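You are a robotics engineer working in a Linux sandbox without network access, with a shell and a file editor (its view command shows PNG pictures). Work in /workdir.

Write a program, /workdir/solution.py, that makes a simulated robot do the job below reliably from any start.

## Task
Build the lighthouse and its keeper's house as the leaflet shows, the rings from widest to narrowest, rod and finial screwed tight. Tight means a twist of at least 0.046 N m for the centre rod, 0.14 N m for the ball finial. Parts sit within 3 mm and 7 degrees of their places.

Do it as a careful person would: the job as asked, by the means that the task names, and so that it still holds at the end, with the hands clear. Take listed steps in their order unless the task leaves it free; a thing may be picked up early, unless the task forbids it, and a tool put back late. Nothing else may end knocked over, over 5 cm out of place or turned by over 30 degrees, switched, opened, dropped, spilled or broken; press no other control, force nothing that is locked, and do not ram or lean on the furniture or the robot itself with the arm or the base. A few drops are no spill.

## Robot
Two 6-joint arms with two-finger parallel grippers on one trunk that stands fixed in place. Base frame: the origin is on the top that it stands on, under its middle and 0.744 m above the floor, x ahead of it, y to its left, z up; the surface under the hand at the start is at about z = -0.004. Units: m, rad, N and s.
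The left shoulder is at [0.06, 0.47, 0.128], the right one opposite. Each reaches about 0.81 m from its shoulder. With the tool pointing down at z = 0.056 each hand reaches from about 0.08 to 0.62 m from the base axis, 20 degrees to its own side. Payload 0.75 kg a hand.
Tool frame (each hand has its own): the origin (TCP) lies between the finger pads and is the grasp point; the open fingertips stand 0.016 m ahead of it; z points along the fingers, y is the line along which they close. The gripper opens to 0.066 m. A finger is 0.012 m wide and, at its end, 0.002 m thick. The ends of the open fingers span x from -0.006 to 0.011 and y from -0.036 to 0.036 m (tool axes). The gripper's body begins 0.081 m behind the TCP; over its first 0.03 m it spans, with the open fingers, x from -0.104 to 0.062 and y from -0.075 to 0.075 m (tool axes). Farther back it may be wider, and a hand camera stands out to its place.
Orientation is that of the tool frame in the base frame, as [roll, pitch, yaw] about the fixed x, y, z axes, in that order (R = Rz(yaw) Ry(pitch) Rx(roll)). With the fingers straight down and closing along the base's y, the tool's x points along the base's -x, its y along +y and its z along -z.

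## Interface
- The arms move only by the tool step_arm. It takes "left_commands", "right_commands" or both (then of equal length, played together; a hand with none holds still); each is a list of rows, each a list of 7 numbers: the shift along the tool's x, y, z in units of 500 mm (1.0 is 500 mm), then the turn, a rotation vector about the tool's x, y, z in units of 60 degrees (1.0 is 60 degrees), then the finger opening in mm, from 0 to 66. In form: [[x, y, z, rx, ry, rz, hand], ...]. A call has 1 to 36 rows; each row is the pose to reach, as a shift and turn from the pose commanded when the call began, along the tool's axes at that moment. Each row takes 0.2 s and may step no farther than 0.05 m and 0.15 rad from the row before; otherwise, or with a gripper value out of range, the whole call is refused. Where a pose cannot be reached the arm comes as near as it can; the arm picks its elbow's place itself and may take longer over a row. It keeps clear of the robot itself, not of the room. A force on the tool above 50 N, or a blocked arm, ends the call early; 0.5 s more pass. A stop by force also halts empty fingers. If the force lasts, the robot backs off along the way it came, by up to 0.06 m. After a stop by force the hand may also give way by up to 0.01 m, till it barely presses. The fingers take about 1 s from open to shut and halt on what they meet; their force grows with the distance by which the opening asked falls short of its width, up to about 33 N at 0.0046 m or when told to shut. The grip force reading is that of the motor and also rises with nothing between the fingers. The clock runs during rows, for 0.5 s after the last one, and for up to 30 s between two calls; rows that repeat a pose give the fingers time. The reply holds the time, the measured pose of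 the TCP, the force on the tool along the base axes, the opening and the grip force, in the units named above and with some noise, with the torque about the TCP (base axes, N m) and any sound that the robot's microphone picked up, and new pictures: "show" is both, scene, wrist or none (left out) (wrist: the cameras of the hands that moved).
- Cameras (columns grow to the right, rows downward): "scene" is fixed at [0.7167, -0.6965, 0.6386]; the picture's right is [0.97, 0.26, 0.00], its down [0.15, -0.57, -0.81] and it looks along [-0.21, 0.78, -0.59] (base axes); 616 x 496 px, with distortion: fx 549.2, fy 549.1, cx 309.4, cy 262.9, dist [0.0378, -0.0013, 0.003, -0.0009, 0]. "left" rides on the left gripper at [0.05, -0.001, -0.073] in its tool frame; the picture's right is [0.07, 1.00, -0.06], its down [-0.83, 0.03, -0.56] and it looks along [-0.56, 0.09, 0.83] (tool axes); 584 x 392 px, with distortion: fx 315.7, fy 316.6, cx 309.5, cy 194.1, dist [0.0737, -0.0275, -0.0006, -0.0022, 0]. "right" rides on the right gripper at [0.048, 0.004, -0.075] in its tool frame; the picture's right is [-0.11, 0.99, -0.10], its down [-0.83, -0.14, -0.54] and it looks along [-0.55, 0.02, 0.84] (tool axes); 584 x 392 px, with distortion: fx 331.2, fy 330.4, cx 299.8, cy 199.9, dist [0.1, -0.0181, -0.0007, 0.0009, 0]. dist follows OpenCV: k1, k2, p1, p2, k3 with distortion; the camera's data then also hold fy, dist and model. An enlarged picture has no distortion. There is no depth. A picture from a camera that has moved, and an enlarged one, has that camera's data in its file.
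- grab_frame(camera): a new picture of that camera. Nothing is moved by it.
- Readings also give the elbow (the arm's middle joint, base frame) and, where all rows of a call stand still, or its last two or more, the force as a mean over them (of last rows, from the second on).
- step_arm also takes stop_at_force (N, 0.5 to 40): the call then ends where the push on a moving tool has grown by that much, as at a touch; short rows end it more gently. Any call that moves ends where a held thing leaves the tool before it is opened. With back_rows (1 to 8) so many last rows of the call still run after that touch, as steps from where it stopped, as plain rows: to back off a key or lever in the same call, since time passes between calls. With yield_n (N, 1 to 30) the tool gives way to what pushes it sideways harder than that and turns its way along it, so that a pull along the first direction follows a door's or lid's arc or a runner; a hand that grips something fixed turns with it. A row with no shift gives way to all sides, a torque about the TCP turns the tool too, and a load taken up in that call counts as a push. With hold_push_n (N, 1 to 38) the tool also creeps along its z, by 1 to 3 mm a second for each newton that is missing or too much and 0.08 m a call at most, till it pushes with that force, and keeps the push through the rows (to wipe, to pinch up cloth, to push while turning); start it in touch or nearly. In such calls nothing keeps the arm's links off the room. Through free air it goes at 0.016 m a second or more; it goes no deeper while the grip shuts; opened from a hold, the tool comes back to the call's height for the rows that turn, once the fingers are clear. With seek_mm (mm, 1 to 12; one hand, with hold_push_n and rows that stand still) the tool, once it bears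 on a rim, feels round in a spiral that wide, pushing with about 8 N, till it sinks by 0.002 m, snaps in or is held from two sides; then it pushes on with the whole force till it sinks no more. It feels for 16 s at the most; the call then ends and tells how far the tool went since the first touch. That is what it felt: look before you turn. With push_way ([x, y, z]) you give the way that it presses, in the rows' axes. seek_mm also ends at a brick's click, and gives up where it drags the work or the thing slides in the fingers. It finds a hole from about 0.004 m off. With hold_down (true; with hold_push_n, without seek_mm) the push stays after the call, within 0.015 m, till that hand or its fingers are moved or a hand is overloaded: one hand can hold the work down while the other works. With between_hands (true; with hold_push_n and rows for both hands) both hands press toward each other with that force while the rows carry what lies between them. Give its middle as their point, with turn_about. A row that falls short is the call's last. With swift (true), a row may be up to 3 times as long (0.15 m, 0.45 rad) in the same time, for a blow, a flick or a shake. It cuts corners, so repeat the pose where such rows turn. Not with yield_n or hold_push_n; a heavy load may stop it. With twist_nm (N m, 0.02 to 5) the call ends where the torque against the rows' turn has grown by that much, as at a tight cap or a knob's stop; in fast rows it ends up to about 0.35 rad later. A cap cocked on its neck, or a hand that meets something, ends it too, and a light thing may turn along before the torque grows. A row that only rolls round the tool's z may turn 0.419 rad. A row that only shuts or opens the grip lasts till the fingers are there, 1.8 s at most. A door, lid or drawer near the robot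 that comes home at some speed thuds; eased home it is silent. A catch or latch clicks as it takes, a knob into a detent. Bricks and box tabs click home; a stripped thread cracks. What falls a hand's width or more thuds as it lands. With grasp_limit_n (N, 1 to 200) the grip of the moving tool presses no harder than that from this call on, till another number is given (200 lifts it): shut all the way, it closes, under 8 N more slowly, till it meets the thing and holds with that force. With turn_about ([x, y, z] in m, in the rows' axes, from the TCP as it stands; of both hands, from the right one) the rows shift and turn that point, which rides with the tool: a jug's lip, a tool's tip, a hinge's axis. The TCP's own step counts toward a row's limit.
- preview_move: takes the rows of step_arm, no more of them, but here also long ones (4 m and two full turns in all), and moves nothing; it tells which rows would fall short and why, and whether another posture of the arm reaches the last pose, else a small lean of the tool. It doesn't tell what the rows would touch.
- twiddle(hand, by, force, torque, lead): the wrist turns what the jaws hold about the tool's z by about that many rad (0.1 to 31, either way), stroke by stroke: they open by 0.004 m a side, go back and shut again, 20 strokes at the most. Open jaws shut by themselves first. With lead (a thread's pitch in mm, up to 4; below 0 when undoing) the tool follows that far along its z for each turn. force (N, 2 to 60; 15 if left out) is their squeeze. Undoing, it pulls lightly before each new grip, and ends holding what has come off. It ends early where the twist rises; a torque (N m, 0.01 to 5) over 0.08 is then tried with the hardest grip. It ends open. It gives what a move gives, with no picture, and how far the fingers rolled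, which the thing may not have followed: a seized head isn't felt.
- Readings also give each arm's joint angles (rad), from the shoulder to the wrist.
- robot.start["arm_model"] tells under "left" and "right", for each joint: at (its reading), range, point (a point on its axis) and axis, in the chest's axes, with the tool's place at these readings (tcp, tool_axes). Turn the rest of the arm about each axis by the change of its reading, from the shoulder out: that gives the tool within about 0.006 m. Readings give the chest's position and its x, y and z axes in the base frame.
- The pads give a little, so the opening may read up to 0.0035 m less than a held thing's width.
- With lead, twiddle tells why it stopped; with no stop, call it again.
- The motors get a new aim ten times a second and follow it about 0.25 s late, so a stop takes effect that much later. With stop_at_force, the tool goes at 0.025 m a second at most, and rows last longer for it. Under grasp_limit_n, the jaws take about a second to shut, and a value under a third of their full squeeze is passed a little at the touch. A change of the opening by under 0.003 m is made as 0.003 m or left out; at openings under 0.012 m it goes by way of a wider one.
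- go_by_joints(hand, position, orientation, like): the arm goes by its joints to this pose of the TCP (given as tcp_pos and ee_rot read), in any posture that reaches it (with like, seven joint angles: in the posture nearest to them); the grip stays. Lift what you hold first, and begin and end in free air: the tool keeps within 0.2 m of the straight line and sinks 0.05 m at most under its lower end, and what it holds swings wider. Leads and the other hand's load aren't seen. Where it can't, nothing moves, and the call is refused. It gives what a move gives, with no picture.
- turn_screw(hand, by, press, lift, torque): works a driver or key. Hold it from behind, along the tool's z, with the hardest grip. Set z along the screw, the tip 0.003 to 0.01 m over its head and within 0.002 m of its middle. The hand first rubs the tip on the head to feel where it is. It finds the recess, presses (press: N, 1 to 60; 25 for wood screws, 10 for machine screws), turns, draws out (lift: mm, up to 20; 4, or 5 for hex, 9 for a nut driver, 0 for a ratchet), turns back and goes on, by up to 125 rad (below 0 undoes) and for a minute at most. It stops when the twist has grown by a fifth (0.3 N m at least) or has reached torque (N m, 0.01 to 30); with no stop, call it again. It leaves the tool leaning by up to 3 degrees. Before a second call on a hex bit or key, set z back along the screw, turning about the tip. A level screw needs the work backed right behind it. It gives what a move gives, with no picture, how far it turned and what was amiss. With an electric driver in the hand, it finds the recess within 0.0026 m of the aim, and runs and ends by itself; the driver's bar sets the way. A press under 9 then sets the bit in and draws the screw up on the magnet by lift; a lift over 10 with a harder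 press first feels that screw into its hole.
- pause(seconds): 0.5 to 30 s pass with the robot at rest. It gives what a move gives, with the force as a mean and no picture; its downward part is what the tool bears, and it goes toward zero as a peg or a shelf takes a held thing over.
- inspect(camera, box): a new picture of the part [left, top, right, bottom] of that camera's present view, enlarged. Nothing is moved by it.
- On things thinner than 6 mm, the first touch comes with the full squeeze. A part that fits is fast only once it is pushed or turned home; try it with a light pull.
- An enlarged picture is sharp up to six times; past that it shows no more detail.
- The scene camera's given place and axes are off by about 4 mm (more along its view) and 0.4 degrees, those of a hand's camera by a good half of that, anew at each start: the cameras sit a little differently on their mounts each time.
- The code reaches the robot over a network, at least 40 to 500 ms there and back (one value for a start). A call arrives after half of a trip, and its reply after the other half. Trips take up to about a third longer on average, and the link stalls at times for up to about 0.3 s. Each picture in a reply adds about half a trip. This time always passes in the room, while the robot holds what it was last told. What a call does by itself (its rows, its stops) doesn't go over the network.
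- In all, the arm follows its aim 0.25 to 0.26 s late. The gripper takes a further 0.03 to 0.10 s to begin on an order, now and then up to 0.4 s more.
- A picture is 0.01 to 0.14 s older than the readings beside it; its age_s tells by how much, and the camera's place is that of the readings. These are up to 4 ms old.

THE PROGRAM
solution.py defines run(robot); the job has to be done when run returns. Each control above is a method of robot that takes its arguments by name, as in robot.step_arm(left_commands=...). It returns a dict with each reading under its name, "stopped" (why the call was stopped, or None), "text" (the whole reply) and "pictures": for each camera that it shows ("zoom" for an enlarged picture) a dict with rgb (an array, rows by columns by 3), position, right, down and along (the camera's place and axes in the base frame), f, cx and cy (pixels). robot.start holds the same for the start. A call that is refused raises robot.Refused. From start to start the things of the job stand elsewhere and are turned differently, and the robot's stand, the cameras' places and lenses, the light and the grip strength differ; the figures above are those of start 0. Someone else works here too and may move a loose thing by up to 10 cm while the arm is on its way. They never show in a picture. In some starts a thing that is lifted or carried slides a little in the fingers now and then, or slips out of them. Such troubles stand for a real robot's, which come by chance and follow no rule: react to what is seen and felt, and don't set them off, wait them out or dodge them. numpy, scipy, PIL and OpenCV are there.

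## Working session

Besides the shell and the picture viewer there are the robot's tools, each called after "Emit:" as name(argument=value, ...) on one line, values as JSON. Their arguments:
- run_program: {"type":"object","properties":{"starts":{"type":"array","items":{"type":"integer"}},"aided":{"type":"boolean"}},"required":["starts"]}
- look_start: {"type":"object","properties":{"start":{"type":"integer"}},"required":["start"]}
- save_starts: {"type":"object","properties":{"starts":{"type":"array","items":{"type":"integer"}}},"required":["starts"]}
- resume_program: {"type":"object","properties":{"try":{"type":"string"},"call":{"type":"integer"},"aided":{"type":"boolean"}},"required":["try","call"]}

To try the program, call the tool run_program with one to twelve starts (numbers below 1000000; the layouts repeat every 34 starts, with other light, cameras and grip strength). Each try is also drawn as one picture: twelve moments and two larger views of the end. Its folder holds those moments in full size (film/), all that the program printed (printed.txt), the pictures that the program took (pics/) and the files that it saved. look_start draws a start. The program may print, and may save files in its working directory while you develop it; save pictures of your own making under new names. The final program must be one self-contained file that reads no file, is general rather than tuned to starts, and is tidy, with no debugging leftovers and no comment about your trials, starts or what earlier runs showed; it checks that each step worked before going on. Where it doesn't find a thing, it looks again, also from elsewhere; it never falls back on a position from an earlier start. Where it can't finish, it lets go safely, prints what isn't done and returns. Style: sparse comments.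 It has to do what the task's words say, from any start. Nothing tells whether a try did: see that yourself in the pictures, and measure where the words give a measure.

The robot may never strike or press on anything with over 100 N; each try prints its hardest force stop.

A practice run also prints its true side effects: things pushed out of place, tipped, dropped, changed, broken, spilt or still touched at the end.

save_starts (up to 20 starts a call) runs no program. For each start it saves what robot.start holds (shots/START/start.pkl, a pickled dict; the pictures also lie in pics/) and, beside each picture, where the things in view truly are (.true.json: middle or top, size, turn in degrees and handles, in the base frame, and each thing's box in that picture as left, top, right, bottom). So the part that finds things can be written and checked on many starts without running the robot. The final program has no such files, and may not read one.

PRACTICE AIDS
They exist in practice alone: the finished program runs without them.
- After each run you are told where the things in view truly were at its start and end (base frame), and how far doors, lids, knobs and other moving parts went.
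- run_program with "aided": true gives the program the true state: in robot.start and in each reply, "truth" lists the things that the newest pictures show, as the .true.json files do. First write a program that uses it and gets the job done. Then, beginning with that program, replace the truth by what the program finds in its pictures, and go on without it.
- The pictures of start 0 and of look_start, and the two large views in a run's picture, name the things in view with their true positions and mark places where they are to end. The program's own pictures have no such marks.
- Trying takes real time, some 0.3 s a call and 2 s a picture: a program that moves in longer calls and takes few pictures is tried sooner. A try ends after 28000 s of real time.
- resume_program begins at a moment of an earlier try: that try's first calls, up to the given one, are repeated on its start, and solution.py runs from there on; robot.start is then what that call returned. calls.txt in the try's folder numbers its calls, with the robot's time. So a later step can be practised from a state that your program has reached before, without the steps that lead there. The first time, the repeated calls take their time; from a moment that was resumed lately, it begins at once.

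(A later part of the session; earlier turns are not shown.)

```bash
cd /workdir; cat src/g_cell.py src/h_plan.py
```

```text
IN_HAND = spread((3, 0.3, 3), (1, 7, 1))


class Cell:
    """The robot and what stands before it: looking, and moving clear of things."""

    def __init__(self, robot):
        self.robot, self.belief = robot, Belief()
        self.arms = [Arm(robot, side, self.belief) for side in ('left', 'right')]
        self.arms[0].other, self.arms[1].other = self.arms[::-1]
        picture = robot.start['pictures']['scene']
        self.scene = self.belief.doubt(Camera('scene', picture, camera_pose(picture)), spread(7, 0.55))
        self.scale = self.belief.doubt(Scale(KIT_SCALE), [0.035])
        self.table = self.belief.doubt(Frame(pose(-MAT * EZ)), spread((0.01, 0.01, 6), (0.1, 0.1, 0.001)))
        self.things = {}
        self.random = np.random.default_rng(0)

    def model(self, name, T):
        return Thing(name, shape_of(name), T, Scale(MM) if name == 'leaflet' else self.scale)

    def put(self, name, T, sigma, parent=None):
        if name not in self.things:
            self.things[name] = self.model(name, T)
        self.belief.hang(self.things[name], parent or self.table, sigma, T)
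        return self.things[name]

    def off_mat(self, P):
        """How far outside the mat's outline each point lies."""
        mat = self.things['mat']
        return (abs(mat.local(P)[:, :2]) - mat.shape.corners[:, :2].max(0)).max(1) * mat.scale.value

    def screens(self, camera):
        """Whatever may hide a thing from this camera."""
        parts = [part for arm in self.arms for part in arm.parts()[:1 if arm.camera is camera else 4]]
        return parts + list(self.things.values())

    def snap(self, camera, box):
        return View(self.robot.inspect(camera=camera.name, box=box)['pictures']['zoom'], camera.T)

    def overview(self, camera):
        return self.snap(camera, [0, 0, *camera.size.tolist()])

    def panorama(self, camera, points, tiles):
        """Enlarged pictures of all the tiles that hold some of the points, joined into one view."""
        uv = camera.pixels(points)
        size = camera.size * min(1, 1.08 / tiles)
        corners = itertools.product(*(np.linspace(0, camera.size[k] - size[k], tiles) for k in (0, 1)))
        views = [self.snap(camera, [int(round(v)) for v in (*low, *(low + size))]) for low in map(np.array, corners)
                 if ((uv >= low) & (uv <= low + size)).all(1).any()]
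        return joined(views)

    def look(self, camera, things, points=None):
        """Take a picture of the things and learn from it; gives the names of those that were found."""
        points = np.vstack([thing.point(thing.shape.corners) for thing in things]) if points is None else points
        doubt = max(np.sqrt(np.trace(self.belief.between(thing, camera)[:3, :3])) for thing in things)
        away = np.linalg.norm(points - camera.T[:3, 3], axis=1).min()
        view = self.snap(camera, camera.box_around(points, (2 * doubt + 4 * MM) / away * camera.f))
        screens, found = self.screens(camera), []
        for thing in sorted(things, key=lambda thing: -len(view.outline(thing, view.in_front(thing, screens, 0))[0])):
            if self.study(camera, view, thing, all(other.root is not thing.root for other in found)):
                found.append(thing)
        return {thing.name for thing in found}

    def study(self, camera, view, thing, unsure=True):
        """Fit a thing where it is expected or, if that fits badly, as if it had been nudged."""
        view.T, screens = camera.T, self.screens(camera)
        fit = track(view, thing, self.belief.between(thing, camera), screens)
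        loose = thing.root
        if unsure and fit.merit < 0.75 and fit.count >= 12 and loose.span is not None:
            sure = self.belief.cov.copy()
            self.belief.loosen(loose, spread((7, 7, 0), (0, 0, 5)) if loose.parent is self.table else IN_HAND)
            second = track(view, thing, self.belief.between(thing, camera), screens)
            if second.merit > max(fit.merit + 0.15, 0.62) and second.count >= 20:
                fit = second
            else:
                self.belief.cov = sure
        if fit.share > 0.5 and fit.surprise < 30 and fit.count >= 12:
            self.belief.learn(thing, camera, fit.thing, fit.info)
            return fit

    def sight(self, camera, points, things, q=None, opening=66):
        """The share of the points that nothing but the things hides from a camera, now or in another posture."""
        T, screens = camera.T, self.screens(camera)
        if q is not None:
            fingers = camera.parent.parts(q, opening)[0]
            T, screens = fingers.T @ camera.value, [fingers if one.name == fingers.name else one for one in screens]
        free = camera.sees(points, T)
        for screen in screens:
            if screen not in things and screen.name != 'mat' and free.any():
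                free &= ~screen.hides(T[:3, 3], points + unit(T[:3, 3] - points) * 4 * MM, 0)
        return free.mean()

    def regard(self, things, points):
        """Look at some things with each camera that has the points in sight; gives the names found."""
        cameras = sorted([self.scene] + [arm.camera for arm in self.arms], key=lambda c: -norm(c.T[:3, 3] - points[0]))
        return {name for camera in cameras if self.sight(camera, points, things) > 0.3
                for name in self.look(camera, things, points)}

    def level(self, P):
        """The height of the mat or the table under each point."""
        return self.table.T[2, 3] + MAT * (self.off_mat(P) < 3 * MM if 'mat' in self.things else 1)

    def obstacles(self, arm, without=(), arms=True):
        things = [thing for thing in self.things.values()
                  if thing is not arm.held and thing not in without and thing.name != 'mat']
        parts = arm.other.parts(opening=66) if arms else []
        return Obstacles(things + parts + [arm.other.trunk], self.level, wary=parts)

    def clear_way(self, arm, goal):
        """Postures by way of which the arm gets to another one, clear of all things."""
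        obstacles = self.obstacles(arm)

        def room(q):
            return obstacles.room(arm, q, max(arm.width, arm.opening), arm.held)

        start, ends = arm.q, (min(room(arm.q), 0.03), min(room(goal), 0.03))

        def clear(a, b, margin=0.028):
            return all(room(q) > min(margin, ends[0] - 0.002 + 1.4 * margin * norm(q - start),
                                     ends[1] - 0.002 + 1.4 * margin * norm(q - goal))
                       for q in self.random.permutation(arm.between(a, b)))

        def raised(q, by):
            return q - np.array([0, by, 0, 0, -0.6 * by * np.sign(q[4]), 0])

        for by, at in [(0, [])] + list(itertools.product((0.12, 0.25, 0.45), ([start], [goal], [start, goal]))):
            way = [start] + [raised(q, by) for q in at] + [goal]
            if all(arm.room(q) > -0.03 for q in way[1:-1]) and all(map(clear, way, way[1:])):
                return way
        trees = [[start]], [[goal]]
        for attempt in range(900):
            side, margin = attempt % 2, np.interp(attempt, (150, 700), (0.028, 0.016))
            way = trees[side][self.random.integers(len(trees[side]))]
            q = raised(way[-1], self.random.uniform(0, 0.3)) + self.random.normal(0, self.random.uniform(0, 0.25), 6)
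            ahead = (abs(arm.true_pose(q)[:3, 3] - (0.42, 0, 0.25)) < (0.3, 0.62, 0.3)).all()
            if ahead and arm.room(q) > -0.03 and clear(way[-1], q, margin):
                trees[side].append(way + [q])
                rest = trees[1 - side][-1]
                if clear(q, rest[-1], margin):
                    way = (way + [q] + rest[::-1])[::1 - 2 * side]
                    for k in range(len(way) - 2, 0, -1):
                        if clear(way[k - 1], way[k + 1], margin):
                            del way[k]
                    return way
        raise Setback(f'no clear way for the {arm.side} arm')

    def travel(self, arm, goal):
        way = self.clear_way(arm, goal)
        path = np.vstack([arm.q, *map(arm.between, way, way[1:])])
        n = int(len(path) * 0.75) + 3
        at = (1 - np.cos(np.arange(1, n + 1) / n * np.pi)) / 2 * (len(path) - 1)
        arm.follow([*np.column_stack([np.interp(at, np.arange(len(path)), joint) for joint in path.T]), goal])
        if arm.adrift or norm(gap(arm.reading, arm.chain.fk(goal)) / spread(8, 3)) > 1:
            arm.jump(goal + arm.band(goal).mean(0))

    def withdraw(self, arm):
        """Back a hand out of whatever it is close to."""
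        obstacles = self.obstacles(arm)
        paths = [arm.line(shifted(arm.T, up * EZ - back * arm.T[:3, 2]), 0.006)
                 for up, back in ((0.03, 0.03), (0.04, 0), (0.01, 0.04), (0, 0.04), (0.015, 0))]
        paths = list(filter(None, paths)) or [[arm.q - (0, by, -by, 0, 0, 0) for by in np.linspace(0.02, 0.16, 8)]]
        arm.follow(max(paths, key=lambda path: np.mean([obstacles.room(arm, q, arm.width, arm.held) for q in path])))

    def parked(self, arm):
        return arm.postures(pose((0.28, np.sign(arm.chain.shoulder[1]) * 0.52, 0.32), hand_axes(0, 0.3)))[0]

    def park(self, arm):
        if norm(arm.q - self.parked(arm)) > 0.2:
            self.travel(arm, self.parked(arm))


class Obstacles:
    """Points on all that an arm must keep clear of, and the level under it."""

    def __init__(self, things, level, within=0.035, wary=()):
        self.points = np.vstack([thing.point(thing.shape.skin) for thing in things])
        self.margins = np.concatenate([np.full(len(thing.shape.skin), 0.012 * (thing in wary)) for thing in things])
        self.level, self.within = level, within

    def gap_to(self, thing, sunk=0.0):
        corners = thing.point(thing.shape.corners)
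        near = ((self.points > corners.min(0) - self.within) & (self.points < corners.max(0) + self.within)).all(1)
        height = (corners[:, 2] - self.level(corners)).min() + sunk
        return (thing.distance(self.points[near]) - self.margins[near]).min(initial=min(self.within, height))

    def room(self, arm, q, opening, load=None, fingers=0.0):
        """The least clearance in a posture; so much more is granted to the fingers."""
        parts = arm.parts(q, opening)
        gaps = [self.gap_to(part, more) + more for part, more in zip(parts, (fingers, 0, -0.004, -0.004))]
        if load:
            gaps.append(self.gap_to(load.at(parts[0].T @ load.value)))
        if norm(parts[0].T[:3, 3] - arm.chain.shoulder) < 0.36:
            palm = parts[1].point(PALM.corners)
            gaps += [arm.trunk.distance(palm).min() - 0.036, parts[3].distance(palm).min() - 0.06]
        return min(gaps)


# The fingertips' heights over a part's foot, the best first; how far ahead of the TCP its axis lies; its width (mm).
HOLDS = {'spruce': ((3.5, 7), 7, 31.8), 'house': ((9, 16), 2, 42), 'roof': ((3.5, 8), 6, 56),
         'chimney': ((4, 8), 8, 16.8), 'rod': ((125, 100, 150, 175, 80), 8, 11.8), 'gallery': ((2,), 9, 56),
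         'lens': ((7, 12), 7, 22.7), 'glazing': ((15, 20), 6, 35.2), 'cap': ((2.2, 4), 10, 44),
         'finial': ((3, 7), 9, 22.8), **{name: ((6, 12), 6, 57 - 3.2 * k) for k, name in enumerate(RINGS)}}
LEANS = np.array([30, 42, 18, 52, 58, 5, -15, -30, -42, 62, 66, 72, -58, -70, 82, -82, 94, -94, 104]) * DEG
SWING_STEP = 7.5 * DEG


class Hold:
    """How the tool sits on a part, but for the turns that leave the part the same."""

    def __init__(self, name, T, width, cost=0.0):
        self.T, self.width, self.cost = T, width, cost
        self.turns = np.arange(0, 360, 180 if name in SQUARE else 6 if name == 'rod' else 12) * DEG

    def grasp(self, turn):
        return pose(R=rz(turn)) @ self.T


def pinch(heading, lean, floor, depth):
    """The tool's pose on an upright part."""
    R = hand_axes(heading, lean)
    tip = min(R[2] @ (x, 0, 16 - depth) for x in (-4.9, 4.9))
    return pose(((floor - tip) * EZ - R @ (1.4, 0, depth)) * MM, R)


def holds_for(thing, lying):
    """All holds in which the part clears the palm, the best first."""
    (floors, depth, width), name, holds = HOLDS[thing.name], thing.name, []
    sides = {'house': [(0, 42, 0), (90, 52, 0)], 'roof': [(90, 56, 0), (0, 50, 2.5)]}.get(name, [(0, width, 0)])
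    depth = max(depth, 18.5 - width / 2) if lying else depth
    for (heading, width, extra), (k, floor), (m, lean) in itertools.product(sides, enumerate(floors), enumerate(LEANS)):
        T = pinch(heading * DEG, lean, 1.6 if extra else floor, min(depth + 4, 11) if lean > 1.05 and k else depth)
        if PALM.distance(apply(inv(T), thing.shape.skin * thing.scale.value) / MM).min() > 3 and not (extra and k):
            holds.append(Hold(name, T, width * thing.scale.value / MM, extra + 0.5 * k + 0.12 * m))
    return sorted(holds, key=lambda hold: hold.cost)


def backed_off(T, by=0.025):
    return shifted(T, by * (EZ - T[:3, 2]))


class Berth:
    """A pose at which a part is taken or left, and the ways for the arms to get there.

    The part comes down from a height of run; if it slides, it can be let go above its place."""

    def __init__(self, cell, thing, T, run=0.0, slides=False, spares=(16, 9)):
        self.thing, self.T, self.run, self.slides, self.spares = thing, T, run, slides, spares
        self.obstacles = {arm: cell.obstacles(arm, [thing], arms=False) for arm in cell.arms}
        foot = thing.at(T).point(thing.shape.corners)
        self.lying = abs(T[2, 2]) < 0.7 and (foot[:, 2] - cell.level(foot)).min() < 5 * MM
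        self.known = {}

    def paths(self, arm, tool):
        """For each posture that serves: its strain, and the postures from the berth up."""
        if norm(apply(tool, (0, 0, -0.2)) - arm.chain.shoulder) > 0.615 or tool[2, 2] > 0.3:
            return
        poses = [shifted(tool, h * EZ) for h in np.linspace(0, self.run, int(np.ceil(self.run / 0.024)) + 1)]
        for q in arm.postures(backed_off(poses[-1])):
            path = [q if arm.room(q) > 0 else None]
            for T in poses[::-1]:
                path.append(None if path[-1] is None else arm.near(T, path[-1]))
            if path[-1] is not None:
                yield max(arm.strain(q) for q in path), path[::-1]

    def best(self, arm, hold):
        """The cheapest stance with this hold, or None."""
        key = (arm, hold.T.round(4).tobytes())
            options = [(*option, grasp) for grasp in map(hold.grasp, hold.turns)
                       for option in self.paths(arm, self.T @ grasp)]
            best = None
            for strain, path, grasp in sorted(options, key=lambda option: option[0]):
                for k, spare in enumerate(self.spares):
                    if strain + k + 0.35 < (best.cost if best else 12):
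                        stance = self.stance(arm, grasp, path, hold.width, spare, strain + k)
                        if stance and (best is None or stance.cost < best.cost):
                            best = stance
            self.known[key] = best

    def stance(self, arm, grasp, path, width, spare, cost):
        opening, rooms = min(width + spare, 66), []
        for q in path[::-1] if self.slides else path:
            room = self.obstacles[arm].room(arm, q, opening, fingers=0.005)
            if room < 0.006 and self.slides and len(rooms) >= 5:
                break
            if room < 0.001:
                return None
            rooms.append(room)
        drop = self.run * (len(path) - len(rooms)) / max(len(path) - 2, 1)
        cost += 0.012 / np.mean(rooms) + 800 * max(0.006 - min(rooms), 0) + 8 * drop + 70 * max(drop - 0.055, 0)
        return SimpleNamespace(arm=arm, site=self.T, grasp=grasp, path=path, width=width, opening=opening, drop=drop,
                               room=min(rooms), cost=cost)


def transfer(cell, source, target, barred=(), bound=np.inf):
    """The cheapest way to bring a part from one berth to another in one hold: its cost, and the stance to take it."""
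    best = (bound, None)
    first, second = sorted((target, source), key=lambda berth: -len(berth.known))
    for hold, arm in itertools.product(holds_for(source.thing, source.lying), cell.arms):
        cost = hold.cost + 1.5 * sum(arm is other and norm(hold.T[2] - T[2]) < 0.1 for other, T in barred)
        if cost + 1 < best[0] and first.best(arm, hold) and cost + first.best(arm, hold).cost + 0.5 < best[0]:
            if second.best(arm, hold):
                cost += first.best(arm, hold).cost + second.best(arm, hold).cost
                best = min(best, (cost, source.best(arm, hold)), key=lambda option: option[0])
    return best


def free_berths(cell, thing):
    """Free spots on the mat and the rock at which a part can be stood, those that both arms reach first."""
    mat, rock, spots, taken = cell.things['mat'], cell.things['rock'], [], []
    others = cell.obstacles(cell.arms[0], [thing], arms=False).points
    inset = min(thing.shape.corners[:, 0].max() + 2, 18)
    places = [mat.place(x, y, 6.7) for x in np.linspace(-1, 1, 27) * (149 - inset) for y in range(-360, 361, 10)]
    places = [T for T in places if not cell.on_rock(T[None, :3, 3])[0]]
    places += [rock.place(x, y, ROCK_TOP) for x, y in itertools.product(range(-110, 111, 5), range(-60, 61, 5))
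               if rock_margin(np.array([[x, y, 0]]))[0] > inset]
    for T in places:
        near = others[(abs(others - T[:3, 3] - 0.052 * EZ) < (0.07, 0.07, 0.05)).all(1)]
        for yaw in np.arange(0, 180, 22.5) * DEG if thing.name in SQUARE else [0]:
            stood = thing.at(T @ pose(R=rz(yaw)))
            free = thing.shape.distance(stood.local(near) * (1, 1, 0) + 3 * EZ).min(initial=30) * MM
            if free > 0.006:
                spots.append((max(norm(T[:3, 3] - arm.chain.shoulder) for arm in cell.arms) - 2 * free, stood.T))
    for _, T in sorted(spots, key=lambda spot: spot[0]):
        if all(norm((T - other)[:3, 3]) > 0.02 or norm(T - other) > 0.1 for other in taken):
            taken.append(T)
            yield Berth(cell, thing, T, 0.01, spares=(12,))


def route(cell, source, target, barred=()):
    """The stance in which to take a part, and where to bring it: to the target, or first to a spot between."""
    cost, stance = transfer(cell, source, target, barred)
    best, found = (cost, stance, target), 0
    if cost > 6.5 and source.thing.name != 'rod':
        for berth in free_berths(cell, source.thing):
            second, onward = transfer(cell, berth, target, bound=best[0] - 3)
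            if onward:
                cost, stance = transfer(cell, source, berth, barred, best[0] - second - 2)
                best = (cost + second + 2, stance, berth) if stance else best
            found += best[1] is not None
            if found > (12 if best[0] < 10 else 100):
                break
    if best[1] is None:
        raise Setback(f'no hand can bring the {source.thing.name} to its place')
    return best[1:]


def swings(cell, arm, thing, floor, depth, opening):
    """The stretches along which a hand can swing clockwise round an upright part."""
    obstacles, stretches = cell.obstacles(arm, [thing], arms=False), []
    for lean in np.arange(0, 85, 10) * DEG:
        runs, longest = [], []
        for heading in np.arange(4 * np.pi, 0, -SWING_STEP):
            grasp = pinch(heading, lean, floor, depth)
            stops = [SimpleNamespace(grasp=grasp, q=q, lean=lean, parts=arm.parts(q, opening))
                     for q in arm.postures(thing.T @ grasp) if arm.room(q) > 0.15 and abs(q[4]) > 0.35
                     and obstacles.room(arm, q, opening, fingers=0.014) > 0.014]
            runs = [next((run for run in runs if norm(stop.q - run[-1].q) < 0.8), []) + [stop] for stop in stops]
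            longest = max([longest] + runs, key=len)
        stretches.append(longest)
    return stretches


def braces(cell, arm, things, points):
    """The best stances in which a hand presses on the rock with its fingertips and leaves some points in sight."""
    rock, stances = cell.things['rock'], []
    spots = np.array(box(range(-95, 111, 20), range(-45, 46, 18), [ROCK_TOP]))
    for spot in spots[rock_margin(spots) > 12]:
        berth = Berth(cell, rock, rock.place(*spot), spares=(14,))
        for stance in (berth.best(arm, Hold('rock', pinch(0, lean * DEG, 0, 16), 0)) for lean in (20, 38, 52)):
            if stance and stance.room > 0.012:
                q = stance.path[0]
                blocks = np.any([part.hides(cell.scene.T[:3, 3], points, 5) for part in arm.parts(q, 14)], 0).mean()
                stance.cost += 3 * blocks - cell.sight(arm.camera, points, things, q, 14)
                stance.cost -= 8 * min(norm((apply(arm.true_pose(q), -0.12 * EZ) - points.mean(0))[:2]), 0.2)
                stances.append(stance)
    return sorted(stances, key=lambda stance: stance.cost)[:24:2]


def widest_swing(cell, thing, floor, depth, opening, points):
    """The arm that turns a part, the stops of its stroke, and how the other hand holds the rock, if it can."""
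    options = []
    for arm in cell.arms:
        stretches, other = swings(cell, arm, thing, floor, depth, opening), arm.other
        options += [(-4.0, arm, stops, None) for stops in stretches]
        for brace in braces(cell, other, [thing, thing.root], points):
            near = Obstacles(other.parts(brace.path[0], brace.opening), lambda P: -1.0, 0.05)
            for stops in stretches:
                runs = itertools.groupby(stops, lambda stop: min(map(near.gap_to, stop.parts)) > 0.045)
                options += [(-brace.cost, arm, list(run), brace) for clear, run in runs if clear]
    options = [(worth + 3 * np.log(len(stops) - 2.5) - 0.3 * stops[0].lean, arm, stops, brace)
               for worth, arm, stops, brace in options if len(stops) > 4]
    if not options:
        raise Setback(f'no room to turn the {thing.name}')
    return max(options, key=lambda option: option[0])[1:]
```

```bash
cd /workdir; cat src/i_find.py src/j_hand.py
```

```text
TABLE = np.array(box(np.arange(0.1, 0.8, 0.03), np.arange(-0.63, 0.64, 0.03), (0, 0.1)))


class Finder(Cell):
    """Finds things anywhere on the table."""

    def __init__(self, robot):
        super().__init__(robot)
        self.handled, self.mistaken = set(), []

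    def survey(self, camera, view, names):
        """Look for things all over a view; gives the names of those still missing."""
        if 'mat' not in self.things and self.find(camera, teal_only(view), ['mat']):
            return names
        missing = self.find(camera, view, ['rock']) if 'rock' in names else []
        if 'leaflet' not in self.things:
            self.find_leaflet(camera, view)
        return missing + self.find(camera, view, [name for name in names if name != 'rock'])

    def search(self, names):
        """Look for things with the scene camera, then with the hands' cameras; gives the names still missing."""
        for arm in self.arms:
            self.park(arm)
        view = self.panorama(self.scene, TABLE, 3)
        built = [thing for thing in self.things.values() if thing.name in names and thing.root.name == 'rock']
        there = [thing.name for thing in built if self.study(self.scene, view, thing)]
        names = [name for name in names if name not in there]
        names += self.study_all(self.scene, view, [thing for thing in self.loose() if thing.name not in names + there])
        return self.scout(self.survey(self.scene, view, self.forget(names)))

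    def loose(self):
        return [thing for thing in self.things.values() if thing.name in ('rock', *SEATS) and thing.parent is self.table]

    def forget(self, names):
        self.things = {name: thing for name, thing in self.things.items() if name == 'rock' or name not in names}
        return names

    def scout(self, names):
        for x, y in itertools.product((0.58, 0.38), (0.12, 0.38, -0.38, -0.12)):
            arm, spot = self.arms[y < 0], np.array([x, y, 0.0])
            obstacles = self.obstacles(arm, arms=False)
            options = (self.vantage(arm, obstacles, spot, distance, heading * DEG, lean * DEG) for distance, heading, lean
                       in itertools.product((0.33, 0.42), (0, 30, -30), (-15, 0, 15)) if 'leaflet' in self.things)
            q = next((q for q in options if q is not None), None) if names else None
            if q is not None and arm.held is None:
                self.park(arm.other)
                arm.opening = 66.0
                self.travel(arm, q)
                view = self.panorama(arm.camera, TABLE, 2)
                self.study_all(arm.camera, view, [thing for thing in self.things.values() if thing.name not in names])
                names = self.survey(arm.camera, view, names)
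        return names

    def vantage(self, arm, obstacles, point, distance, heading, lean):
        """A clear posture from which the hand's camera sees a point past the fingertips, or None."""
        R = hand_axes(heading + np.arctan2(*(point - arm.chain.shoulder)[1::-1]), lean)
        T = pose(point - R @ apply(arm.camera.value, distance * unit([0, -0.15, 1])), R)
        postures = [q for q in arm.postures(T) if arm.room(q) > 0.05 and arm.strain(q) < 3
                    and obstacles.room(arm, q, 66) >= 0.03]
        return min(postures, key=arm.strain, default=None)

    def study_all(self, camera, view, things):
        """Learn from those of the things that are in plain view; gives the names of any that are not there."""
        gone = []
        for thing in things:
            points = thing.point(thing.shape.corners)
            if thing.name in ('rock', *SEATS) and self.sight(camera, points, [thing]) > 0.9:
                if view.inside(view.project(points)).all() and not self.study(camera, view, thing):
                    gone.append(thing.name)
        return gone

    def find_leaflet(self, camera, view):
        view.T, mat = camera.T, self.things['mat']
        S = np.diag(np.r_[spread((35, 35, 1), (1, 1, 4)), 0.02] ** 2)
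        fits = [track(view, self.model('leaflet', mat.place(x=-235) @ pose(R=rz(turn))), S, [])
                for turn in np.arange(-15, 16, 3) * DEG]
        self.put('leaflet', max(fits, key=lambda fit: fit.merit).thing.T, spread(3, 1))

    def on_rock(self, P):
        rock = self.things.get('rock')
        return np.zeros(len(P), bool) if rock is None else rock_margin(rock.local(P)) > 0

    def laid(self, name, way, spot):
        """Models that rest over a spot, flat or tipped on the mat's edge, and how unsure their poses are."""
        at = np.r_[spot, 0][None]
        if name == 'mat':
            rests = [(0, spread((8, 8, 0.1), (0.05, 0.05, 1.5)))]
        elif name == 'rock':
            rests = [(MAT, spread((8, 8, 0.3), (0.1, 0.1, 5)))]
        elif self.on_rock(at)[0]:
            rests = [(MAT + ROCK_TOP * self.scale.value, spread((6, 6, 1.5), (5, 5, 6)))]
        else:
            radius = np.ptp(shape_of(name).corners @ way[:2, :3].T, axis=0).max() / 2 * KIT_SCALE
            outside = self.off_mat(at)[0]
            rests = [(MAT * (outside < radius / 2), spread((6, 6, 0.7), (1.5, 1.5, 6)))]
            rests += [(0.6 * MAT, spread((6, 6, 2.5), (9, 9, 6)))] if -6 * MM < outside < radius + 6 * MM else []
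        return [(Thing(name, shape_of(name), shifted(way, np.r_[spot, z]), self.scale, self.table), sigma)
                for z, sigma in rests]

    def sightings(self, camera, view, chart, screens, name, upset, count):
        """Fits of one part to the blobs of its colour."""
        ways, shape = ways_to_lie(name, upset), shape_of(name)
        large = np.ptp(shape.corners, axis=0).max() > 100
        footprints = [apply(T, shape.corners * KIT_SCALE)[:, :2] for T in (ways if large else ways[:1])]
        fits, reaches = [], (70, 40) * (name == 'mat') + (20,) * int(large) + (9, 5, 4)
        for spot, contrasts in chart.blobs(TINTS[name], footprints, count // 6 if large else count):
            guesses = []
            for k in np.argsort(-contrasts)[:6] if large else range(len(ways)):
                guess = self.laid(name, ways[k], spot)[0][0]
                _, uv, normal, _ = view.outline(guess, spacing=5.0)
                if len(uv) >= 8:
                    origin = guess.T[:3, 3]
                    pixels = view.f / norm(origin - view.T[:3, 3])
                    shrink = max(2, round(pixels * 1.2 * MM))
                    score = view.match(uv, normal, 20 * MM * pixels, shrink)
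                    for cell, value in peaks(score, 2, 3 if large else 1):
                        at = view.on_level(view.project(origin) + (cell - len(score) // 2) * shrink, origin[2])
                        guesses.append((value, k, spot + (at - origin)[:2], len(uv)))
            for value, k, at, whole in sorted(guesses, key=lambda guess: -guess[0])[:10 if large else 4]:
                for guess, sigma in self.laid(name, ways[k], at) if value > 0.2 else []:
                    S = self.belief.between(guess, camera) + np.diag(np.r_[sigma, 0.008] ** 2)
                    fit = Fit(view, guess, S, view.in_front(guess, screens, 10), reaches)
                    fit.sigma = sigma
                    fit.rank = (fit.merit + min(contrasts.max() - 0.35, 0) + 0.5 * min(fit.count / whole - 0.5, 0)
                                + 0.1 * (name in ('mat', 'rock', 'gallery')) - self.suspicion(fit.thing, upset))
                    fit.rank += 0.15 * stud_seen(view, fit.thing) if name == 'rod' else 0
                    fits.append(fit)
        return fits

    def suspicion(self, thing, upset):
        """Parts are seldom upset before they are handled, or far off the mat; a sighting may have proved false."""
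        false = sum(name == thing.name and norm((T - thing.T)[:3, 3]) < 0.025 and T[:3, 2] @ thing.T[:3, 2] > 0.7
                    for name, T in self.mistaken)
        beyond = (inv(self.things.get('mat', thing).T) @ thing.T)[0, 3] - 0.18
        return 0.12 * false + upset * (0.02 if thing.name in (*self.handled, *SMALL) else 0.13) + 3 * max(beyond, 0)

    def near_mat(self, P, within):
        reach = np.min([np.linalg.norm(P - arm.chain.shoulder, axis=1) for arm in self.arms], axis=0)
        return (self.off_mat(P) < within) & (reach < 0.83)

    def charts(self, view, screens, names):
        level = self.table.T[2, 3]
        if names == ['mat']:
            yield Chart(view, level + MAT, screens, lambda P: P[:, 0] > 0)
            return
        yield Chart(view, level + 0.018, screens, lambda P: self.near_mat(P, 0.16 if len(names) > 4 else 0.3))
        if len(names) <= 4 and names != ['rock']:
            yield Chart(view, level + 0.035, [thing for thing in screens if thing.name != 'rock'], self.on_rock)

    def find(self, camera, view, names):
        """Take on the plainest sightings first; gives the names of the things still missing."""
        names = list(names)
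        for count, upsets, least in ((12, [False], 0.8), (30, [False, True], 0.64)):
            if not names:
                break
            view.T = camera.T
            screens = [thing for thing in self.screens(camera) if not {thing.name, thing.root.name} & {*names, 'mat'}]
            fits = [fit for chart in self.charts(view, screens, names) for name in names for upset in upsets
                    for fit in self.sightings(camera, view, chart, screens, name, upset, count)]
            for fit in sorted(fits, key=lambda fit: -fit.rank):
                middle = fit.thing.point(fit.thing.shape.corners.mean(0))[None]
                if fit.thing.name in names and fit.rank > least:
                    if all(other.distance(middle)[0] > 2 * MM for other in screens):
                        names.remove(fit.thing.name)
                        screens.append(self.adopt(camera, view, fit))
        return names

    def adopt(self, camera, view, fit):
        found, since = fit.thing, camera.T @ inv(view.T)
        thing = self.put(found.name, since @ fit.prior, fit.sigma)
        self.belief.learn(thing, camera, found.at(since @ found.T), fit.info)
        if thing.name == 'rod' and 'rests' not in self.things:
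            self.put_rests()
        return thing

    def put_rests(self):
        rod = self.things['rod'].T
        self.put('rests', pose((*rod[:2, 3], self.table.T[2, 3] + MAT), rz(np.arctan2(rod[1, 2], rod[0, 2]))),
                 spread(1, 1))


SQUEEZE = {'spruce': 25, 'house': 30, 'roof': 30, 'chimney': 25, 'rod': 200, 'glazing': 12}


class Lost(Setback):
    """Things are not where they were thought to be."""

    def __init__(self, *names):
        super().__init__('lost sight of the ' + ' and the '.join(names))
        self.names = list(names)


class Handler(Finder):
    """Picks parts up and puts them down by sight."""

    def calibrate(self, arm):
        """Learn the arm's faults by looking at its own fingers and, from several sides, at the rock."""
        rock, seen = self.things['rock'], 0
        self.park(arm.other)
        for distance, heading, lean in ((0.3, 0, 5), (0.26, 45, 10), (0.22, -45, 10), (0.2, 20, 35), (0.17, -15, 20),
                                        (0.36, 25, 15), (0.36, -25, 15), (0.27, 0, 30)):
            q = self.vantage(arm, self.obstacles(arm), rock.T[:3, 3], distance, heading * DEG, lean * DEG)
            if q is not None and seen < 3:
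                arm.opening = 66.0 if seen % 2 == 0 else 40.0
                self.travel(arm, q)
                view = self.overview(arm.camera)
                seen += bool(self.study(arm.camera, view, rock))
                self.study(arm.camera, view, self.fingers(arm))
                self.study_all(arm.camera, view, [thing for thing in self.things.values() if thing is not rock])
        self.look(self.scene, [self.fingers(arm)], apply(arm.T, np.array(box((-15, 15), (-45, 45), (-25, 16))) * MM))

    def fingers(self, arm):
        return Thing(f'{arm.side} fingers', finger_shape(round(arm.width, 1)), pose(), Scale(MM), arm)

    def witness(self, arm, things, points):
        """Bring an idle hand to where its camera sees the points across the scene camera's line of sight."""
        middle, obstacles, options = points.mean(0), self.obstacles(arm), []
        for distance, heading, lean in itertools.product((0.3, 0.24, 0.38), (0, -25, 25, -50, 50), (25, 10, 40)):
            q = self.vantage(arm, obstacles, middle, distance, heading * DEG, lean * DEG)
            if q is not None:
                T = arm.true_pose(q) @ arm.camera.value
                across = np.sin(angle(T[:3, 3] - middle, self.scene.T[:3, 3] - middle))
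                blocks = np.any([part.hides(self.scene.T[:3, 3], points, 10) for part in arm.parts(q, 66)], 0).mean()
                worth = 2 * self.sight(arm.camera, points, things, q) + min(across, 0.8) - blocks
                options.append((worth - 0.05 * arm.strain(q) - 0.004 * len(options), q))
        if options:
            arm.opening = 66.0
            self.travel(arm, max(options, key=lambda option: option[0])[1])

    def views_of(self, thing, middle):
        """Close pictures of a part from the scene camera and from three other sides."""
        points = middle + np.array(box(*[(-1, 1)] * 3)) * (np.ptp(thing.shape.corners, axis=0).max() / 2 + 8) * MM
        spots = []
        for arm in self.arms:
            self.park(arm)
        for arm in self.arms:
            obstacles = self.obstacles(arm)
            for distance, heading, lean in itertools.product((0.17, 0.25, 0.33), range(-60, 61, 20), (0, 15, 30, 42)):
                q = self.vantage(arm, obstacles, middle, distance, heading * DEG, lean * DEG)
                if q is not None and self.sight(arm.camera, (points + middle) / 2, [thing], q) > 0.8:
                    spots.append((arm, q, (arm.true_pose(q) @ arm.camera.value)[:3, 3] - middle))
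        views = [self.snap(self.scene, self.scene.box_around(points, 4))]
        for _ in spots[:3]:
            arm, q, _ = max(spots, key=lambda spot: min(angle(spot[2], view.T[:3, 3] - middle) for view in views)
                            - 2.5 * norm(spot[2]))
            self.park(arm.other)
            arm.opening = 66.0
            self.travel(arm, q)
            views.append(self.snap(arm.camera, arm.camera.box_around(points, 4)))
        return views

    def examine(self, thing):
        """Tell on which face a loose part lies."""
        middle = thing.point((thing.shape.corners.min(0) + thing.shape.corners.max(0)) / 2)
        guesses = [SimpleNamespace(model=model, sigma=sigma + spread((0, 0, 2), 2), worth=-self.suspicion(model, upset))
                   for upset in (False, True) for way in ways_to_lie(thing.name, upset)
                   for model, sigma in self.laid(thing.name, way, middle[:2])]
        views = self.views_of(thing, middle)
        for view in views:
            for guess in guesses:
                S = np.diag(np.r_[guess.sigma, 0.01] ** 2)
                guess.worth += track(view, guess.model, S, list(self.things.values())).merit
            guesses = sorted(guesses, key=lambda guess: -guess.worth)[:max(len(guesses) // 2, 16)]
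        best = guesses[0]
        if best.model.T[2, 2] < 0.7 or thing.T[2, 2] < 0.9:
            self.put(thing.name, best.model.T, best.sigma)
        if best.worth < 0.5 * len(views) or not self.regard([thing], thing.point(thing.shape.corners)):
            self.mistaken.append((thing.name, thing.T))
            raise Lost(thing.name)

    def take(self, thing, stance):
        arm = stance.arm
        self.park(arm.other)
        arm.opening = stance.opening
        self.travel(arm, stance.path[-1])
        self.belief.loosen(thing, spread((2, 2, 0), (0, 0, 2)))
        for by in (0.01, 0, 0, 0):
            if not self.look(arm.camera, [thing]):
                self.mistaken += [(thing.name, thing.T)] if by else []
                raise Lost(thing.name)
            self.handled.add(thing.name)
            goal = backed_off(thing.T @ stance.grasp, by)
            q = arm.near(goal)
            least = min(stance.room, 0.006) - 0.004
            if q is None or self.obstacles(arm, [thing]).room(arm, q, stance.opening, fingers=0.005) < least:
                raise Setback(f'no room to take the {thing.name}')
            if norm(gap(arm.T, goal)[:3]) < 1.3 * MM:
                break
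            arm.glide(goal, 0.006)
        if thing.name == 'rod' and norm((thing.T - self.things['rests'].T)[:2, 3]) < 0.02:
            self.put_rests()
        arm.grip(0.0, SQUEEZE.get(thing.name, 18))
        if not -4.5 < arm.width - stance.width < 2:
            raise Lost(thing.name)
        held = inv(arm.T) @ thing.T
        pinched = apply(held, apply(stance.grasp, (1.4 * MM, 0, 6 * MM)) * EZ)
        self.belief.hang(thing, arm, spread((1, 0.5, 1), (2, 3, 2)), arm.T @ shifted(held, -pinched[1] * EY))
        arm.held, arm.stance = thing, stance

    def lift(self, arm):
        lifted = shifted(arm.T, 0.03 * EZ)
        arm.glide(lifted if arm.line(lifted) else backed_off(arm.T, 0.02), 0.008)
        self.check_hold(arm)

    def check_hold(self, arm):
        self.belief.loosen(arm.held, spread((1, 0, 1), (0.5, 2, 0.5)))
        if arm.empty or not (self.look(arm.camera, [arm.held]) or self.look(self.scene, [arm.held])):
            raise Lost(arm.held.name)

    def carry(self, arm, berth):
        """Bring the held part over a berth, as it now sits in the hand; gives the stance."""
        for _ in range(3):
            sits = arm.held.value
            stance = berth.best(arm, Hold(arm.held.name, inv(sits), arm.width + 1))
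            if stance is None:
                raise Setback(f'the {arm.held.name} sits badly in the hand')
            self.travel(arm, stance.path[-1])
            self.check_hold(arm)
            if angle(sits[:3, 2], arm.held.value[:3, 2]) < 4 * DEG and norm((sits - arm.held.value)[:3, 3]) < 6 * MM:
                break
        return stance

    def tool_for(self, arm, target):
        """The nearest tool pose at which the held part is at the target."""
        held = arm.held.T
        if arm.held.name in SQUARE:
            R = min((target[:3, :3] @ rz(a) for a in (0, np.pi)), key=lambda R: norm(R - held[:3, :3]))
        else:
            R = swing(held[:3, 2], target[:3, 2]) @ held[:3, :3]
        return pose(target[:3, 3], R) @ inv(arm.held.value)

    def let_go(self, arm, stance, base, T, sigma):
        thing, arm.held = arm.held, None
        self.belief.hang(thing, base, sigma, T)
        arm.grip((stance or arm.stance).opening)
        if stance:
            arm.glide(arm.true_pose(stance.path[-1]))

    def set_down(self, arm, berth):
        thing, stance = arm.held, self.carry(arm, berth)
        arm.glide(self.tool_for(arm, shifted(berth.T, 0.008 * EZ)))
        self.regard([thing], thing.point(thing.shape.corners))
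        for depth in (0.002, 0.006, 0.01):
            goal = self.tool_for(arm, shifted(berth.T, -depth * EZ))
            arm.glide(goal, 0.003, learn=0)
            if (arm.T - goal)[2, 3] > 2 * MM:
                break
        self.let_go(arm, stance, self.table, thing.T, spread((2, 2, 1), 2))
        if not self.regard([thing], thing.point(thing.shape.corners)):
            raise Lost(thing.name)

    def put_back(self, arm):
        """Leave the held part where it was taken, by sight if that can be done."""
        stance = arm.stance
        try:
            self.set_down(arm, Berth(self, arm.held, stance.site, 0.01, spares=(12,)))
        except Setback:
            if arm.held is None or arm.empty:
                raise
            self.travel(arm, stance.path[-1])
            arm.glide(shifted(arm.true_pose(stance.path[0]), 3 * MM * EZ), 0.004, learn=0)
            self.let_go(arm, stance, self.table, stance.site, spread((5, 5, 1), (2, 2, 6)))
```

```bash
cd /workdir; cat src/k_fit.py src/l_job.py src/z_run.py
```

```text
# How far past its seen height a part is run down lightly; the stops of half a hard stroke; a twist that counts (N m).
THREADS = {'rod': (0.2 * MM, 5, 0.06), 'finial': (-0.7 * MM, 3, 0.1)}


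class Fitter(Handler):
    """Fits parts on their pegs, on the rod and on the threads."""

    def seat(self, name, height=0.0):
        base, at, _ = SEATS[name]
        return self.things[base].place(*at) @ pose(height * EZ)

    def run_of(self, name):
        return SEATS[name][2] * self.scale.value

    def berth(self, thing):
        name = thing.name
        return Berth(self, thing, self.seat(name), self.run_of(name) + 4 * MM, name in RINGS, (8,))

    def offset(self, thing):
        return (inv(self.seat(thing.name)) @ thing.T)[:3, 3]

    def around(self, name, low, high):
        return apply(self.seat(name), box((-0.025, 0, 0.025), (-0.025, 0, 0.025), np.linspace(low, high, 3)))

    def company(self, thing, points):
        """A part, the rock, and what is built near some points."""
        return [other for other in self.things.values() if other is thing or other.name == 'rock'
                or other.root.name == 'rock' and other.distance(points).min() < 0.03]

    def watch(self, thing, points, touched=True):
        """Look at a part and what it goes on; a touch may have shifted the rock."""
        rock = self.things['rock']
        self.belief.loosen(rock, spread((2, 2, 0), (0, 0, 1.2)) * (1 if touched else 0.1))
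        self.belief.loosen(thing, spread(0.3, 0.4))
        found = self.regard(self.company(thing, points), points)
        if thing.name not in found or not found - {thing.name}:
            raise Lost(thing.name if thing.name not in found else 'rock')

    def thread(self, arm, depth, enough, within):
        """Line the held part up over its peg or rod, lower it by a depth, and see that it went on by enough."""
        thing = arm.held
        name, run = thing.name, self.run_of(thing.name)
        points = self.around(name, max(run - 0.025, 0.003), run + 0.03)
        self.witness(arm.other, self.company(thing, points), points)
        self.watch(thing, np.vstack([points, thing.point(thing.shape.corners.clip(None, 30))]), False)
        bias = np.zeros(3)
        for attempt in range(5):
            self.line_up(arm, bias + (run + 3 * MM) * EZ, points, within, attempt > 0)
            for _ in range(2):
                arm.glide(self.tool_for(arm, self.seat(name, max(run - depth, 0)) @ pose(bias)), 0.003, learn=0)
                self.watch(thing, points)
                if self.engaged(thing, enough):
                    return
                bias = (0.5 * bias - self.offset(thing) * (0.6, 0.6, 0)).clip(-1.2 * MM, 1.2 * MM)
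                if norm(self.offset(thing)[:2]) > 3 * MM:
                    break
            arm.glide(shifted(arm.T, 0.006 * EZ), 0.004, learn=0)
        raise Setback(f'the {name} does not go on')

    def line_up(self, arm, offset, points, within, touched):
        thing, lead = arm.held, np.zeros(3)
        for k in range(5):
            goal = self.tool_for(arm, self.seat(thing.name) @ pose(offset))
            arm.glide(shifted(goal, lead), 0.006)
            lead += 0.35 * (k > 0) * (goal - arm.T)[:3, 3].clip(-2 * MM, 2 * MM)
            self.watch(thing, points, touched or self.offset(thing)[2] < offset[2] - 1.5 * MM)
            if norm((self.offset(thing) - offset)[:2]) < within:
                return

    def press_home(self, arm):
        thing, points = arm.held, self.around(arm.held.name, 0.003, 0.03)
        arm.glide(self.tool_for(arm, self.seat(thing.name)), 0.003, learn=0)
        for force in (6, 12, 20, 28, 34):
            before = arm.T[2, 3]
            arm.press(force)
            self.watch(thing, points)
            if self.offset(thing)[2] < 1.2 * MM and before - arm.T[2, 3] < 0.5 * MM and force > 6:
                return

    def engaged(self, thing, depth=3 * MM):
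        offset = self.offset(thing)
        return norm(offset[:2]) < 4 * MM and offset[2] < self.run_of(thing.name) - depth

    def fit(self, arm):
        name = arm.held.name
        stance = self.carry(arm, self.berth(arm.held))
        if name in PEGGED + SCREWED:
            self.thread(arm, 5.5 * MM, 2.5 * MM, 0.7 * MM)
            if name in PEGGED:
                self.press_home(arm)
        else:
            self.thread(arm, 23 * MM, 15 * MM, (2 if name == 'glazing' else 1.2) * MM)
            arm.glide(self.tool_for(arm, self.seat(name, stance.drop)), 0.007, learn=0)
        self.release(arm, stance)

    def release(self, arm, stance=None):
        """Let go of a part that is on its peg or on the rod."""
        name = arm.held.name
        height = self.offset(arm.held)[2] * (name in PEGGED + SCREWED)
        self.let_go(arm, stance, self.things[SEATS[name][0]], self.seat(name, height),
                    spread((0.4, 0.4, 2) if height else (1, 1, 3), 1.5))

    def sits(self, thing, height=2.2 * MM):
        self.watch(thing, np.vstack([self.around(thing.name, 0.003, 0.03), thing.point(thing.shape.corners)]))
        offset, seat = self.offset(thing), self.seat(thing.name)
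        turn = abs(wrap(2 * yaw_of(inv(seat) @ thing.T))) / 2 * (thing.name in SQUARE)
        return norm(offset[:2]) < 2.2 * MM and offset[2] < height and max(angle(thing.T[:3, 2], seat[:3, 2]), turn) < 5 * DEG

    def reseat(self, thing):
        """Take hold again of a part that is not home, and bring it home."""
        here = Berth(self, thing, thing.T)
        stance = transfer(self, here, here)[1]
        if stance is None:
            raise Setback(f'no room to take the {thing.name}')
        arm = stance.arm
        self.take(thing, stance)
        self.witness(arm.other, [thing], thing.point(thing.shape.corners))
        if thing.name in PEGGED:
            self.press_home(arm)
        else:
            for _ in range(2):
                height = self.offset(thing)[2]
                arm.glide(self.tool_for(arm, self.seat(thing.name, max(height - 5 * MM, 0))), 0.003, learn=0)
                self.watch(thing, thing.point(thing.shape.corners))
        self.release(arm, stance)

    def hold_rock(self, brace):
        arm, rock = brace.arm, self.things['rock']
        tool, arm.opening = inv(rock.T) @ brace.site @ brace.grasp, brace.opening
        self.travel(arm, brace.path[-1])
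        for height in (0.006, -0.001):
            self.look(arm.camera, [thing for thing in self.things.values() if thing.root is rock])
            arm.glide(shifted(rock.T @ tool, height * EZ), 0.004, learn=0)
        arm.bear_down(12)
        if (rock.T @ tool - arm.T)[2, 3] > 7 * MM:
            raise Setback('the hand slid off the rock')

    def screw(self, thing):
        """Run a part down its thread in wide, light strokes, then tighten it in short ones with the hardest grip."""
        height, slack, stops, firm = self.offset(thing)[2], *THREADS[thing.name]
        turner, twists, tight = Turner(self, thing), [], False
        while turner.run < height + slack and height > 1.5 * MM:
            turner.stroke(len(turner.grasps), 10)
        turner.feel_friction(stops)
        while not tight and turner.run < max(height, 0) + slack + 2.2 * MM:
            twists.append(turner.stroke(stops, 200))
            tight = sum(twist for twist in twists[-6:] if twist > firm) > 6 * firm
        turner.leave()
        self.belief.loosen(thing, spread((0, 0, 2), 0))
        if not self.sits(thing, (2.5 if tight else 1.2) * MM):
            raise Setback(f'the {thing.name} is not screwed home')


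class Turner:
    """Turns an upright part clockwise, stroke by stroke: one hand swings round it, the other holds the rock down."""

    def __init__(self, cell, thing):
        self.cell, self.thing, self.run, self.friction = cell, thing, 0.0, []
        floor, depth = (ROD_TOP * cell.scale.value / MM - 22, 7) if thing.name == 'rod' else (2.2, 9.5)
        self.opening, self.foot = HOLDS[thing.name][2] + 14, cell.around(thing.name, 0.003, 0.03)
        self.head = np.array(box((-12, 12), (-12, 12), (floor - 20, floor + 30))) * MM
        self.arm, stops, self.brace = widest_swing(cell, thing, floor, depth, self.opening, self.foot)
        arm, self.grasps = self.arm, [stop.grasp for stop in stops]
        edge = min(6, (len(stops) - 1) // 2)
        self.at = self.home = min(range(edge, len(stops) - edge), key=lambda k: abs(stops[k].q[5]))
        tool, q = thing.T @ self.grasps[self.home], stops[self.home].q
        entries = [arm.near(T, q) for by in (0.025, 0.015)
                   for T in (backed_off(tool, by), tool @ pose(-1.6 * by * EZ), shifted(tool, 1.6 * by * EZ))]
        self.entry = next((entry for entry in entries if entry is not None), q - (0, 0.08, 0, 0, 0, 0))
        cell.park(arm)
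        if self.brace:
            cell.hold_rock(self.brace)
        else:
            cell.park(arm.other)
        arm.opening = self.opening
        cell.travel(arm, self.entry)
        cell.watch(thing, self.foot)
        self.peer()
        arm.glide(thing.T @ self.grasps[self.home], 0.006)
        self.peer()

    def peer(self):
        cell, thing, points = self.cell, self.thing, apply(self.thing.T, self.head)
        cell.belief.loosen(thing.root, spread((0.7, 0.7, 0), 0))
        cell.belief.loosen(thing, spread((0, 0, 0.12), 0))
        if not cell.look(self.arm.camera, cell.company(thing, points), points):
            cell.watch(thing, self.foot)

    def sweep(self, to, sink=0.0):
        """Swing towards a stop, as far as there is room."""
        arm, path, first, way = self.arm, [self.arm.q], self.at, 1 if to >= self.at else -1
        obstacles = self.cell.obstacles(arm, [self.thing])
        for k in range(first, int(np.clip(to, 0, len(self.grasps) - 1)) + way, way):
            q = arm.near(shifted(self.thing.T @ self.grasps[k], -sink * EZ), path[-1])
            if k != first and (k - self.home) * way > 0:
                if q is None or arm.room(q) < 0.08 or obstacles.room(arm, q, self.opening, fingers=0.02) < 0.01:
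                    break
            if q is not None:
                path.append(q)
                self.at = k
        if len(path) < 2:
            raise Setback(f'the {self.thing.name} has moved out of reach')
        arm.follow(path[1:] + path[-1:], learn=0)

    def feel_friction(self, stops):
        """Note the torque that an empty stroke reads."""
        self.sweep(self.home - stops)
        self.friction = []
        for to in (self.home, self.home + stops):
            self.sweep(to)
            self.friction.append(self.arm.torque[2])
        self.peer()

    def stroke(self, stops, squeeze):
        """Turn the part over so many stops on each side of the middle; gives the twist at the end."""
        arm, thing = self.arm, self.thing
        self.sweep(self.home - stops - 1)
        self.peer()
        self.sweep(self.at + 1)
        self.friction.append(arm.torque[2])
        arm.grip(0.0, squeeze)
        if arm.empty:
            raise Lost(thing.name)
        first = self.at
        self.sweep(self.home + stops, 0.6 * MM)
        twist = arm.torque[2] - np.quantile(self.friction, 0.6)
        arm.grip(self.opening)
        run = max(self.at - first, 1) * SWING_STEP / (2 * np.pi) * PITCH
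        self.run += run
        thing.value = shifted(thing.value, -np.clip(self.cell.offset(thing)[2], 0, run) * EZ)
        self.peer()
        return twist

    def leave(self):
        self.sweep(self.home)
        self.arm.follow(list(np.linspace(self.arm.q, self.entry, 6)[1:]))
        if self.brace:
            self.brace.arm.glide(self.brace.arm.true_pose(self.brace.path[-1]), 0.006, learn=0)


class Builder(Fitter):
    """Does the leaflet's steps in order, and tries again where one goes wrong."""

    def __init__(self, robot):
        super().__init__(robot)
        self.todo, self.lost, self.barred = list(SEATS), ['rock', *SEATS], []
        self.raw = list(self.arms)

    def build(self):
        for arm in self.raw:
            arm.jump(arm.q - [0, 0.35, 0, 0, 0, 0])
        for arm in self.raw:
            arm.jump(self.parked(arm))
        failures = 0
        while self.todo and failures < 12:
            try:
                if failures:
                    self.recover()
                self.step(self.todo[0])
                self.todo.pop(0)
                failures, self.barred = 0, []
            except (Setback, self.robot.Refused) as setback:
                self.note(setback)
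                failures += 1

    def note(self, setback):
        print(f'Setback: {setback}')
        self.lost += [name for name in getattr(setback, 'names', []) if name not in self.lost]

    def locate(self, name):
        """Find a part and the rock if they are lost; another part of its colour may have been taken for it."""
        for doubtful in (False, True):
            if {name, 'rock'} & {*self.lost}:
                rivals = [thing.name for thing in self.loose() if doubtful and TINTS[thing.name] == TINTS[name]]
                self.lost = self.search(list(dict.fromkeys(self.lost + rivals)))
        if {name, 'rock'} & {*self.lost}:
            raise Lost(*self.lost)
        return self.things[name]

    def step(self, name):
        thing = self.locate(name)
        while self.raw:
            self.calibrate(self.raw.pop())
        if thing.parent in self.arms:
            self.fit(thing.parent)
        if thing.parent is self.table and name != 'rod' and (name in SMALL or self.barred or thing.T[2, 2] < 0.7):
            self.examine(thing)
        while thing.parent is self.table:
            target = self.berth(thing)
            stance, berth = route(self, Berth(self, thing, thing.T), target, self.barred)
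            self.barred.append((stance.arm, stance.grasp))
            self.take(thing, stance)
            self.lift(stance.arm)
            if berth is target:
                self.fit(stance.arm)
            else:
                self.set_down(stance.arm, berth)
                self.barred.pop()
        if not self.sits(thing, 8 * MM if name in SCREWED else 2.2 * MM):
            if self.engaged(thing):
                self.reseat(thing)
            else:
                self.belief.hang(thing, self.table, spread(2, 2))
            raise Setback('it was not home')
        if name in SCREWED:
            self.screw(thing)
        self.belief.hang(thing, thing.parent, spread((0.7, 0.7, 0.4) if name == 'glazing' else 0.3, 0.2),
                         self.seat(name) @ pose(self.offset(thing) * (1, 1, 0) * (name == 'glazing')))

    def recover(self):
        """Empty the hands and back them out; a part stays in the hand if only the rock is lost."""
        for arm in self.arms:
            thing = arm.held
            if thing is not None and self.engaged(thing, -0.01 if arm.empty else 3 * MM):
                self.lost = [name for name in self.lost if name != thing.name]
                self.release(arm)
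            elif thing is not None and arm.empty:
                self.note(Lost(thing.name))
                self.let_go(arm, None, self.table, arm.stance.site, spread(5, 5))
            elif thing is not None and 'rock' not in self.lost:
                self.withdraw(arm)
                self.put_back(arm)
            elif thing is None and arm.opening == 0:
                arm.grip(min(arm.width + 14, 66))
            self.withdraw(arm)

    def stand_clear(self):
        """Put down whatever is held, and take both hands away."""
        for attempt in range(4):
            try:
                if attempt or self.todo:
                    self.lost = []
                    self.recover()
                for arm in self.arms[::(-1) ** attempt]:
                    self.park(arm)
                return
            except (Setback, self.robot.Refused) as setback:
                self.note(setback)

    def undone(self):
        """The parts that were not fitted, or that the scene camera no longer finds in their places."""
        built = [self.things[name] for name in SEATS if name not in self.todo]
        if not built:
            return self.todo
        points = np.vstack([thing.point(thing.shape.corners) for thing in built])
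        view = self.snap(self.scene, self.scene.box_around(points, 10))
        return self.study_all(self.scene, view, built) + self.todo


def run(robot):
    builder = Builder(robot)
    try:
        builder.build()
    finally:
        builder.stand_clear()
    undone = builder.undone()
    print('Not done: ' + ', '.join(undone) if undone else 'The lighthouse and the house are built.')
```

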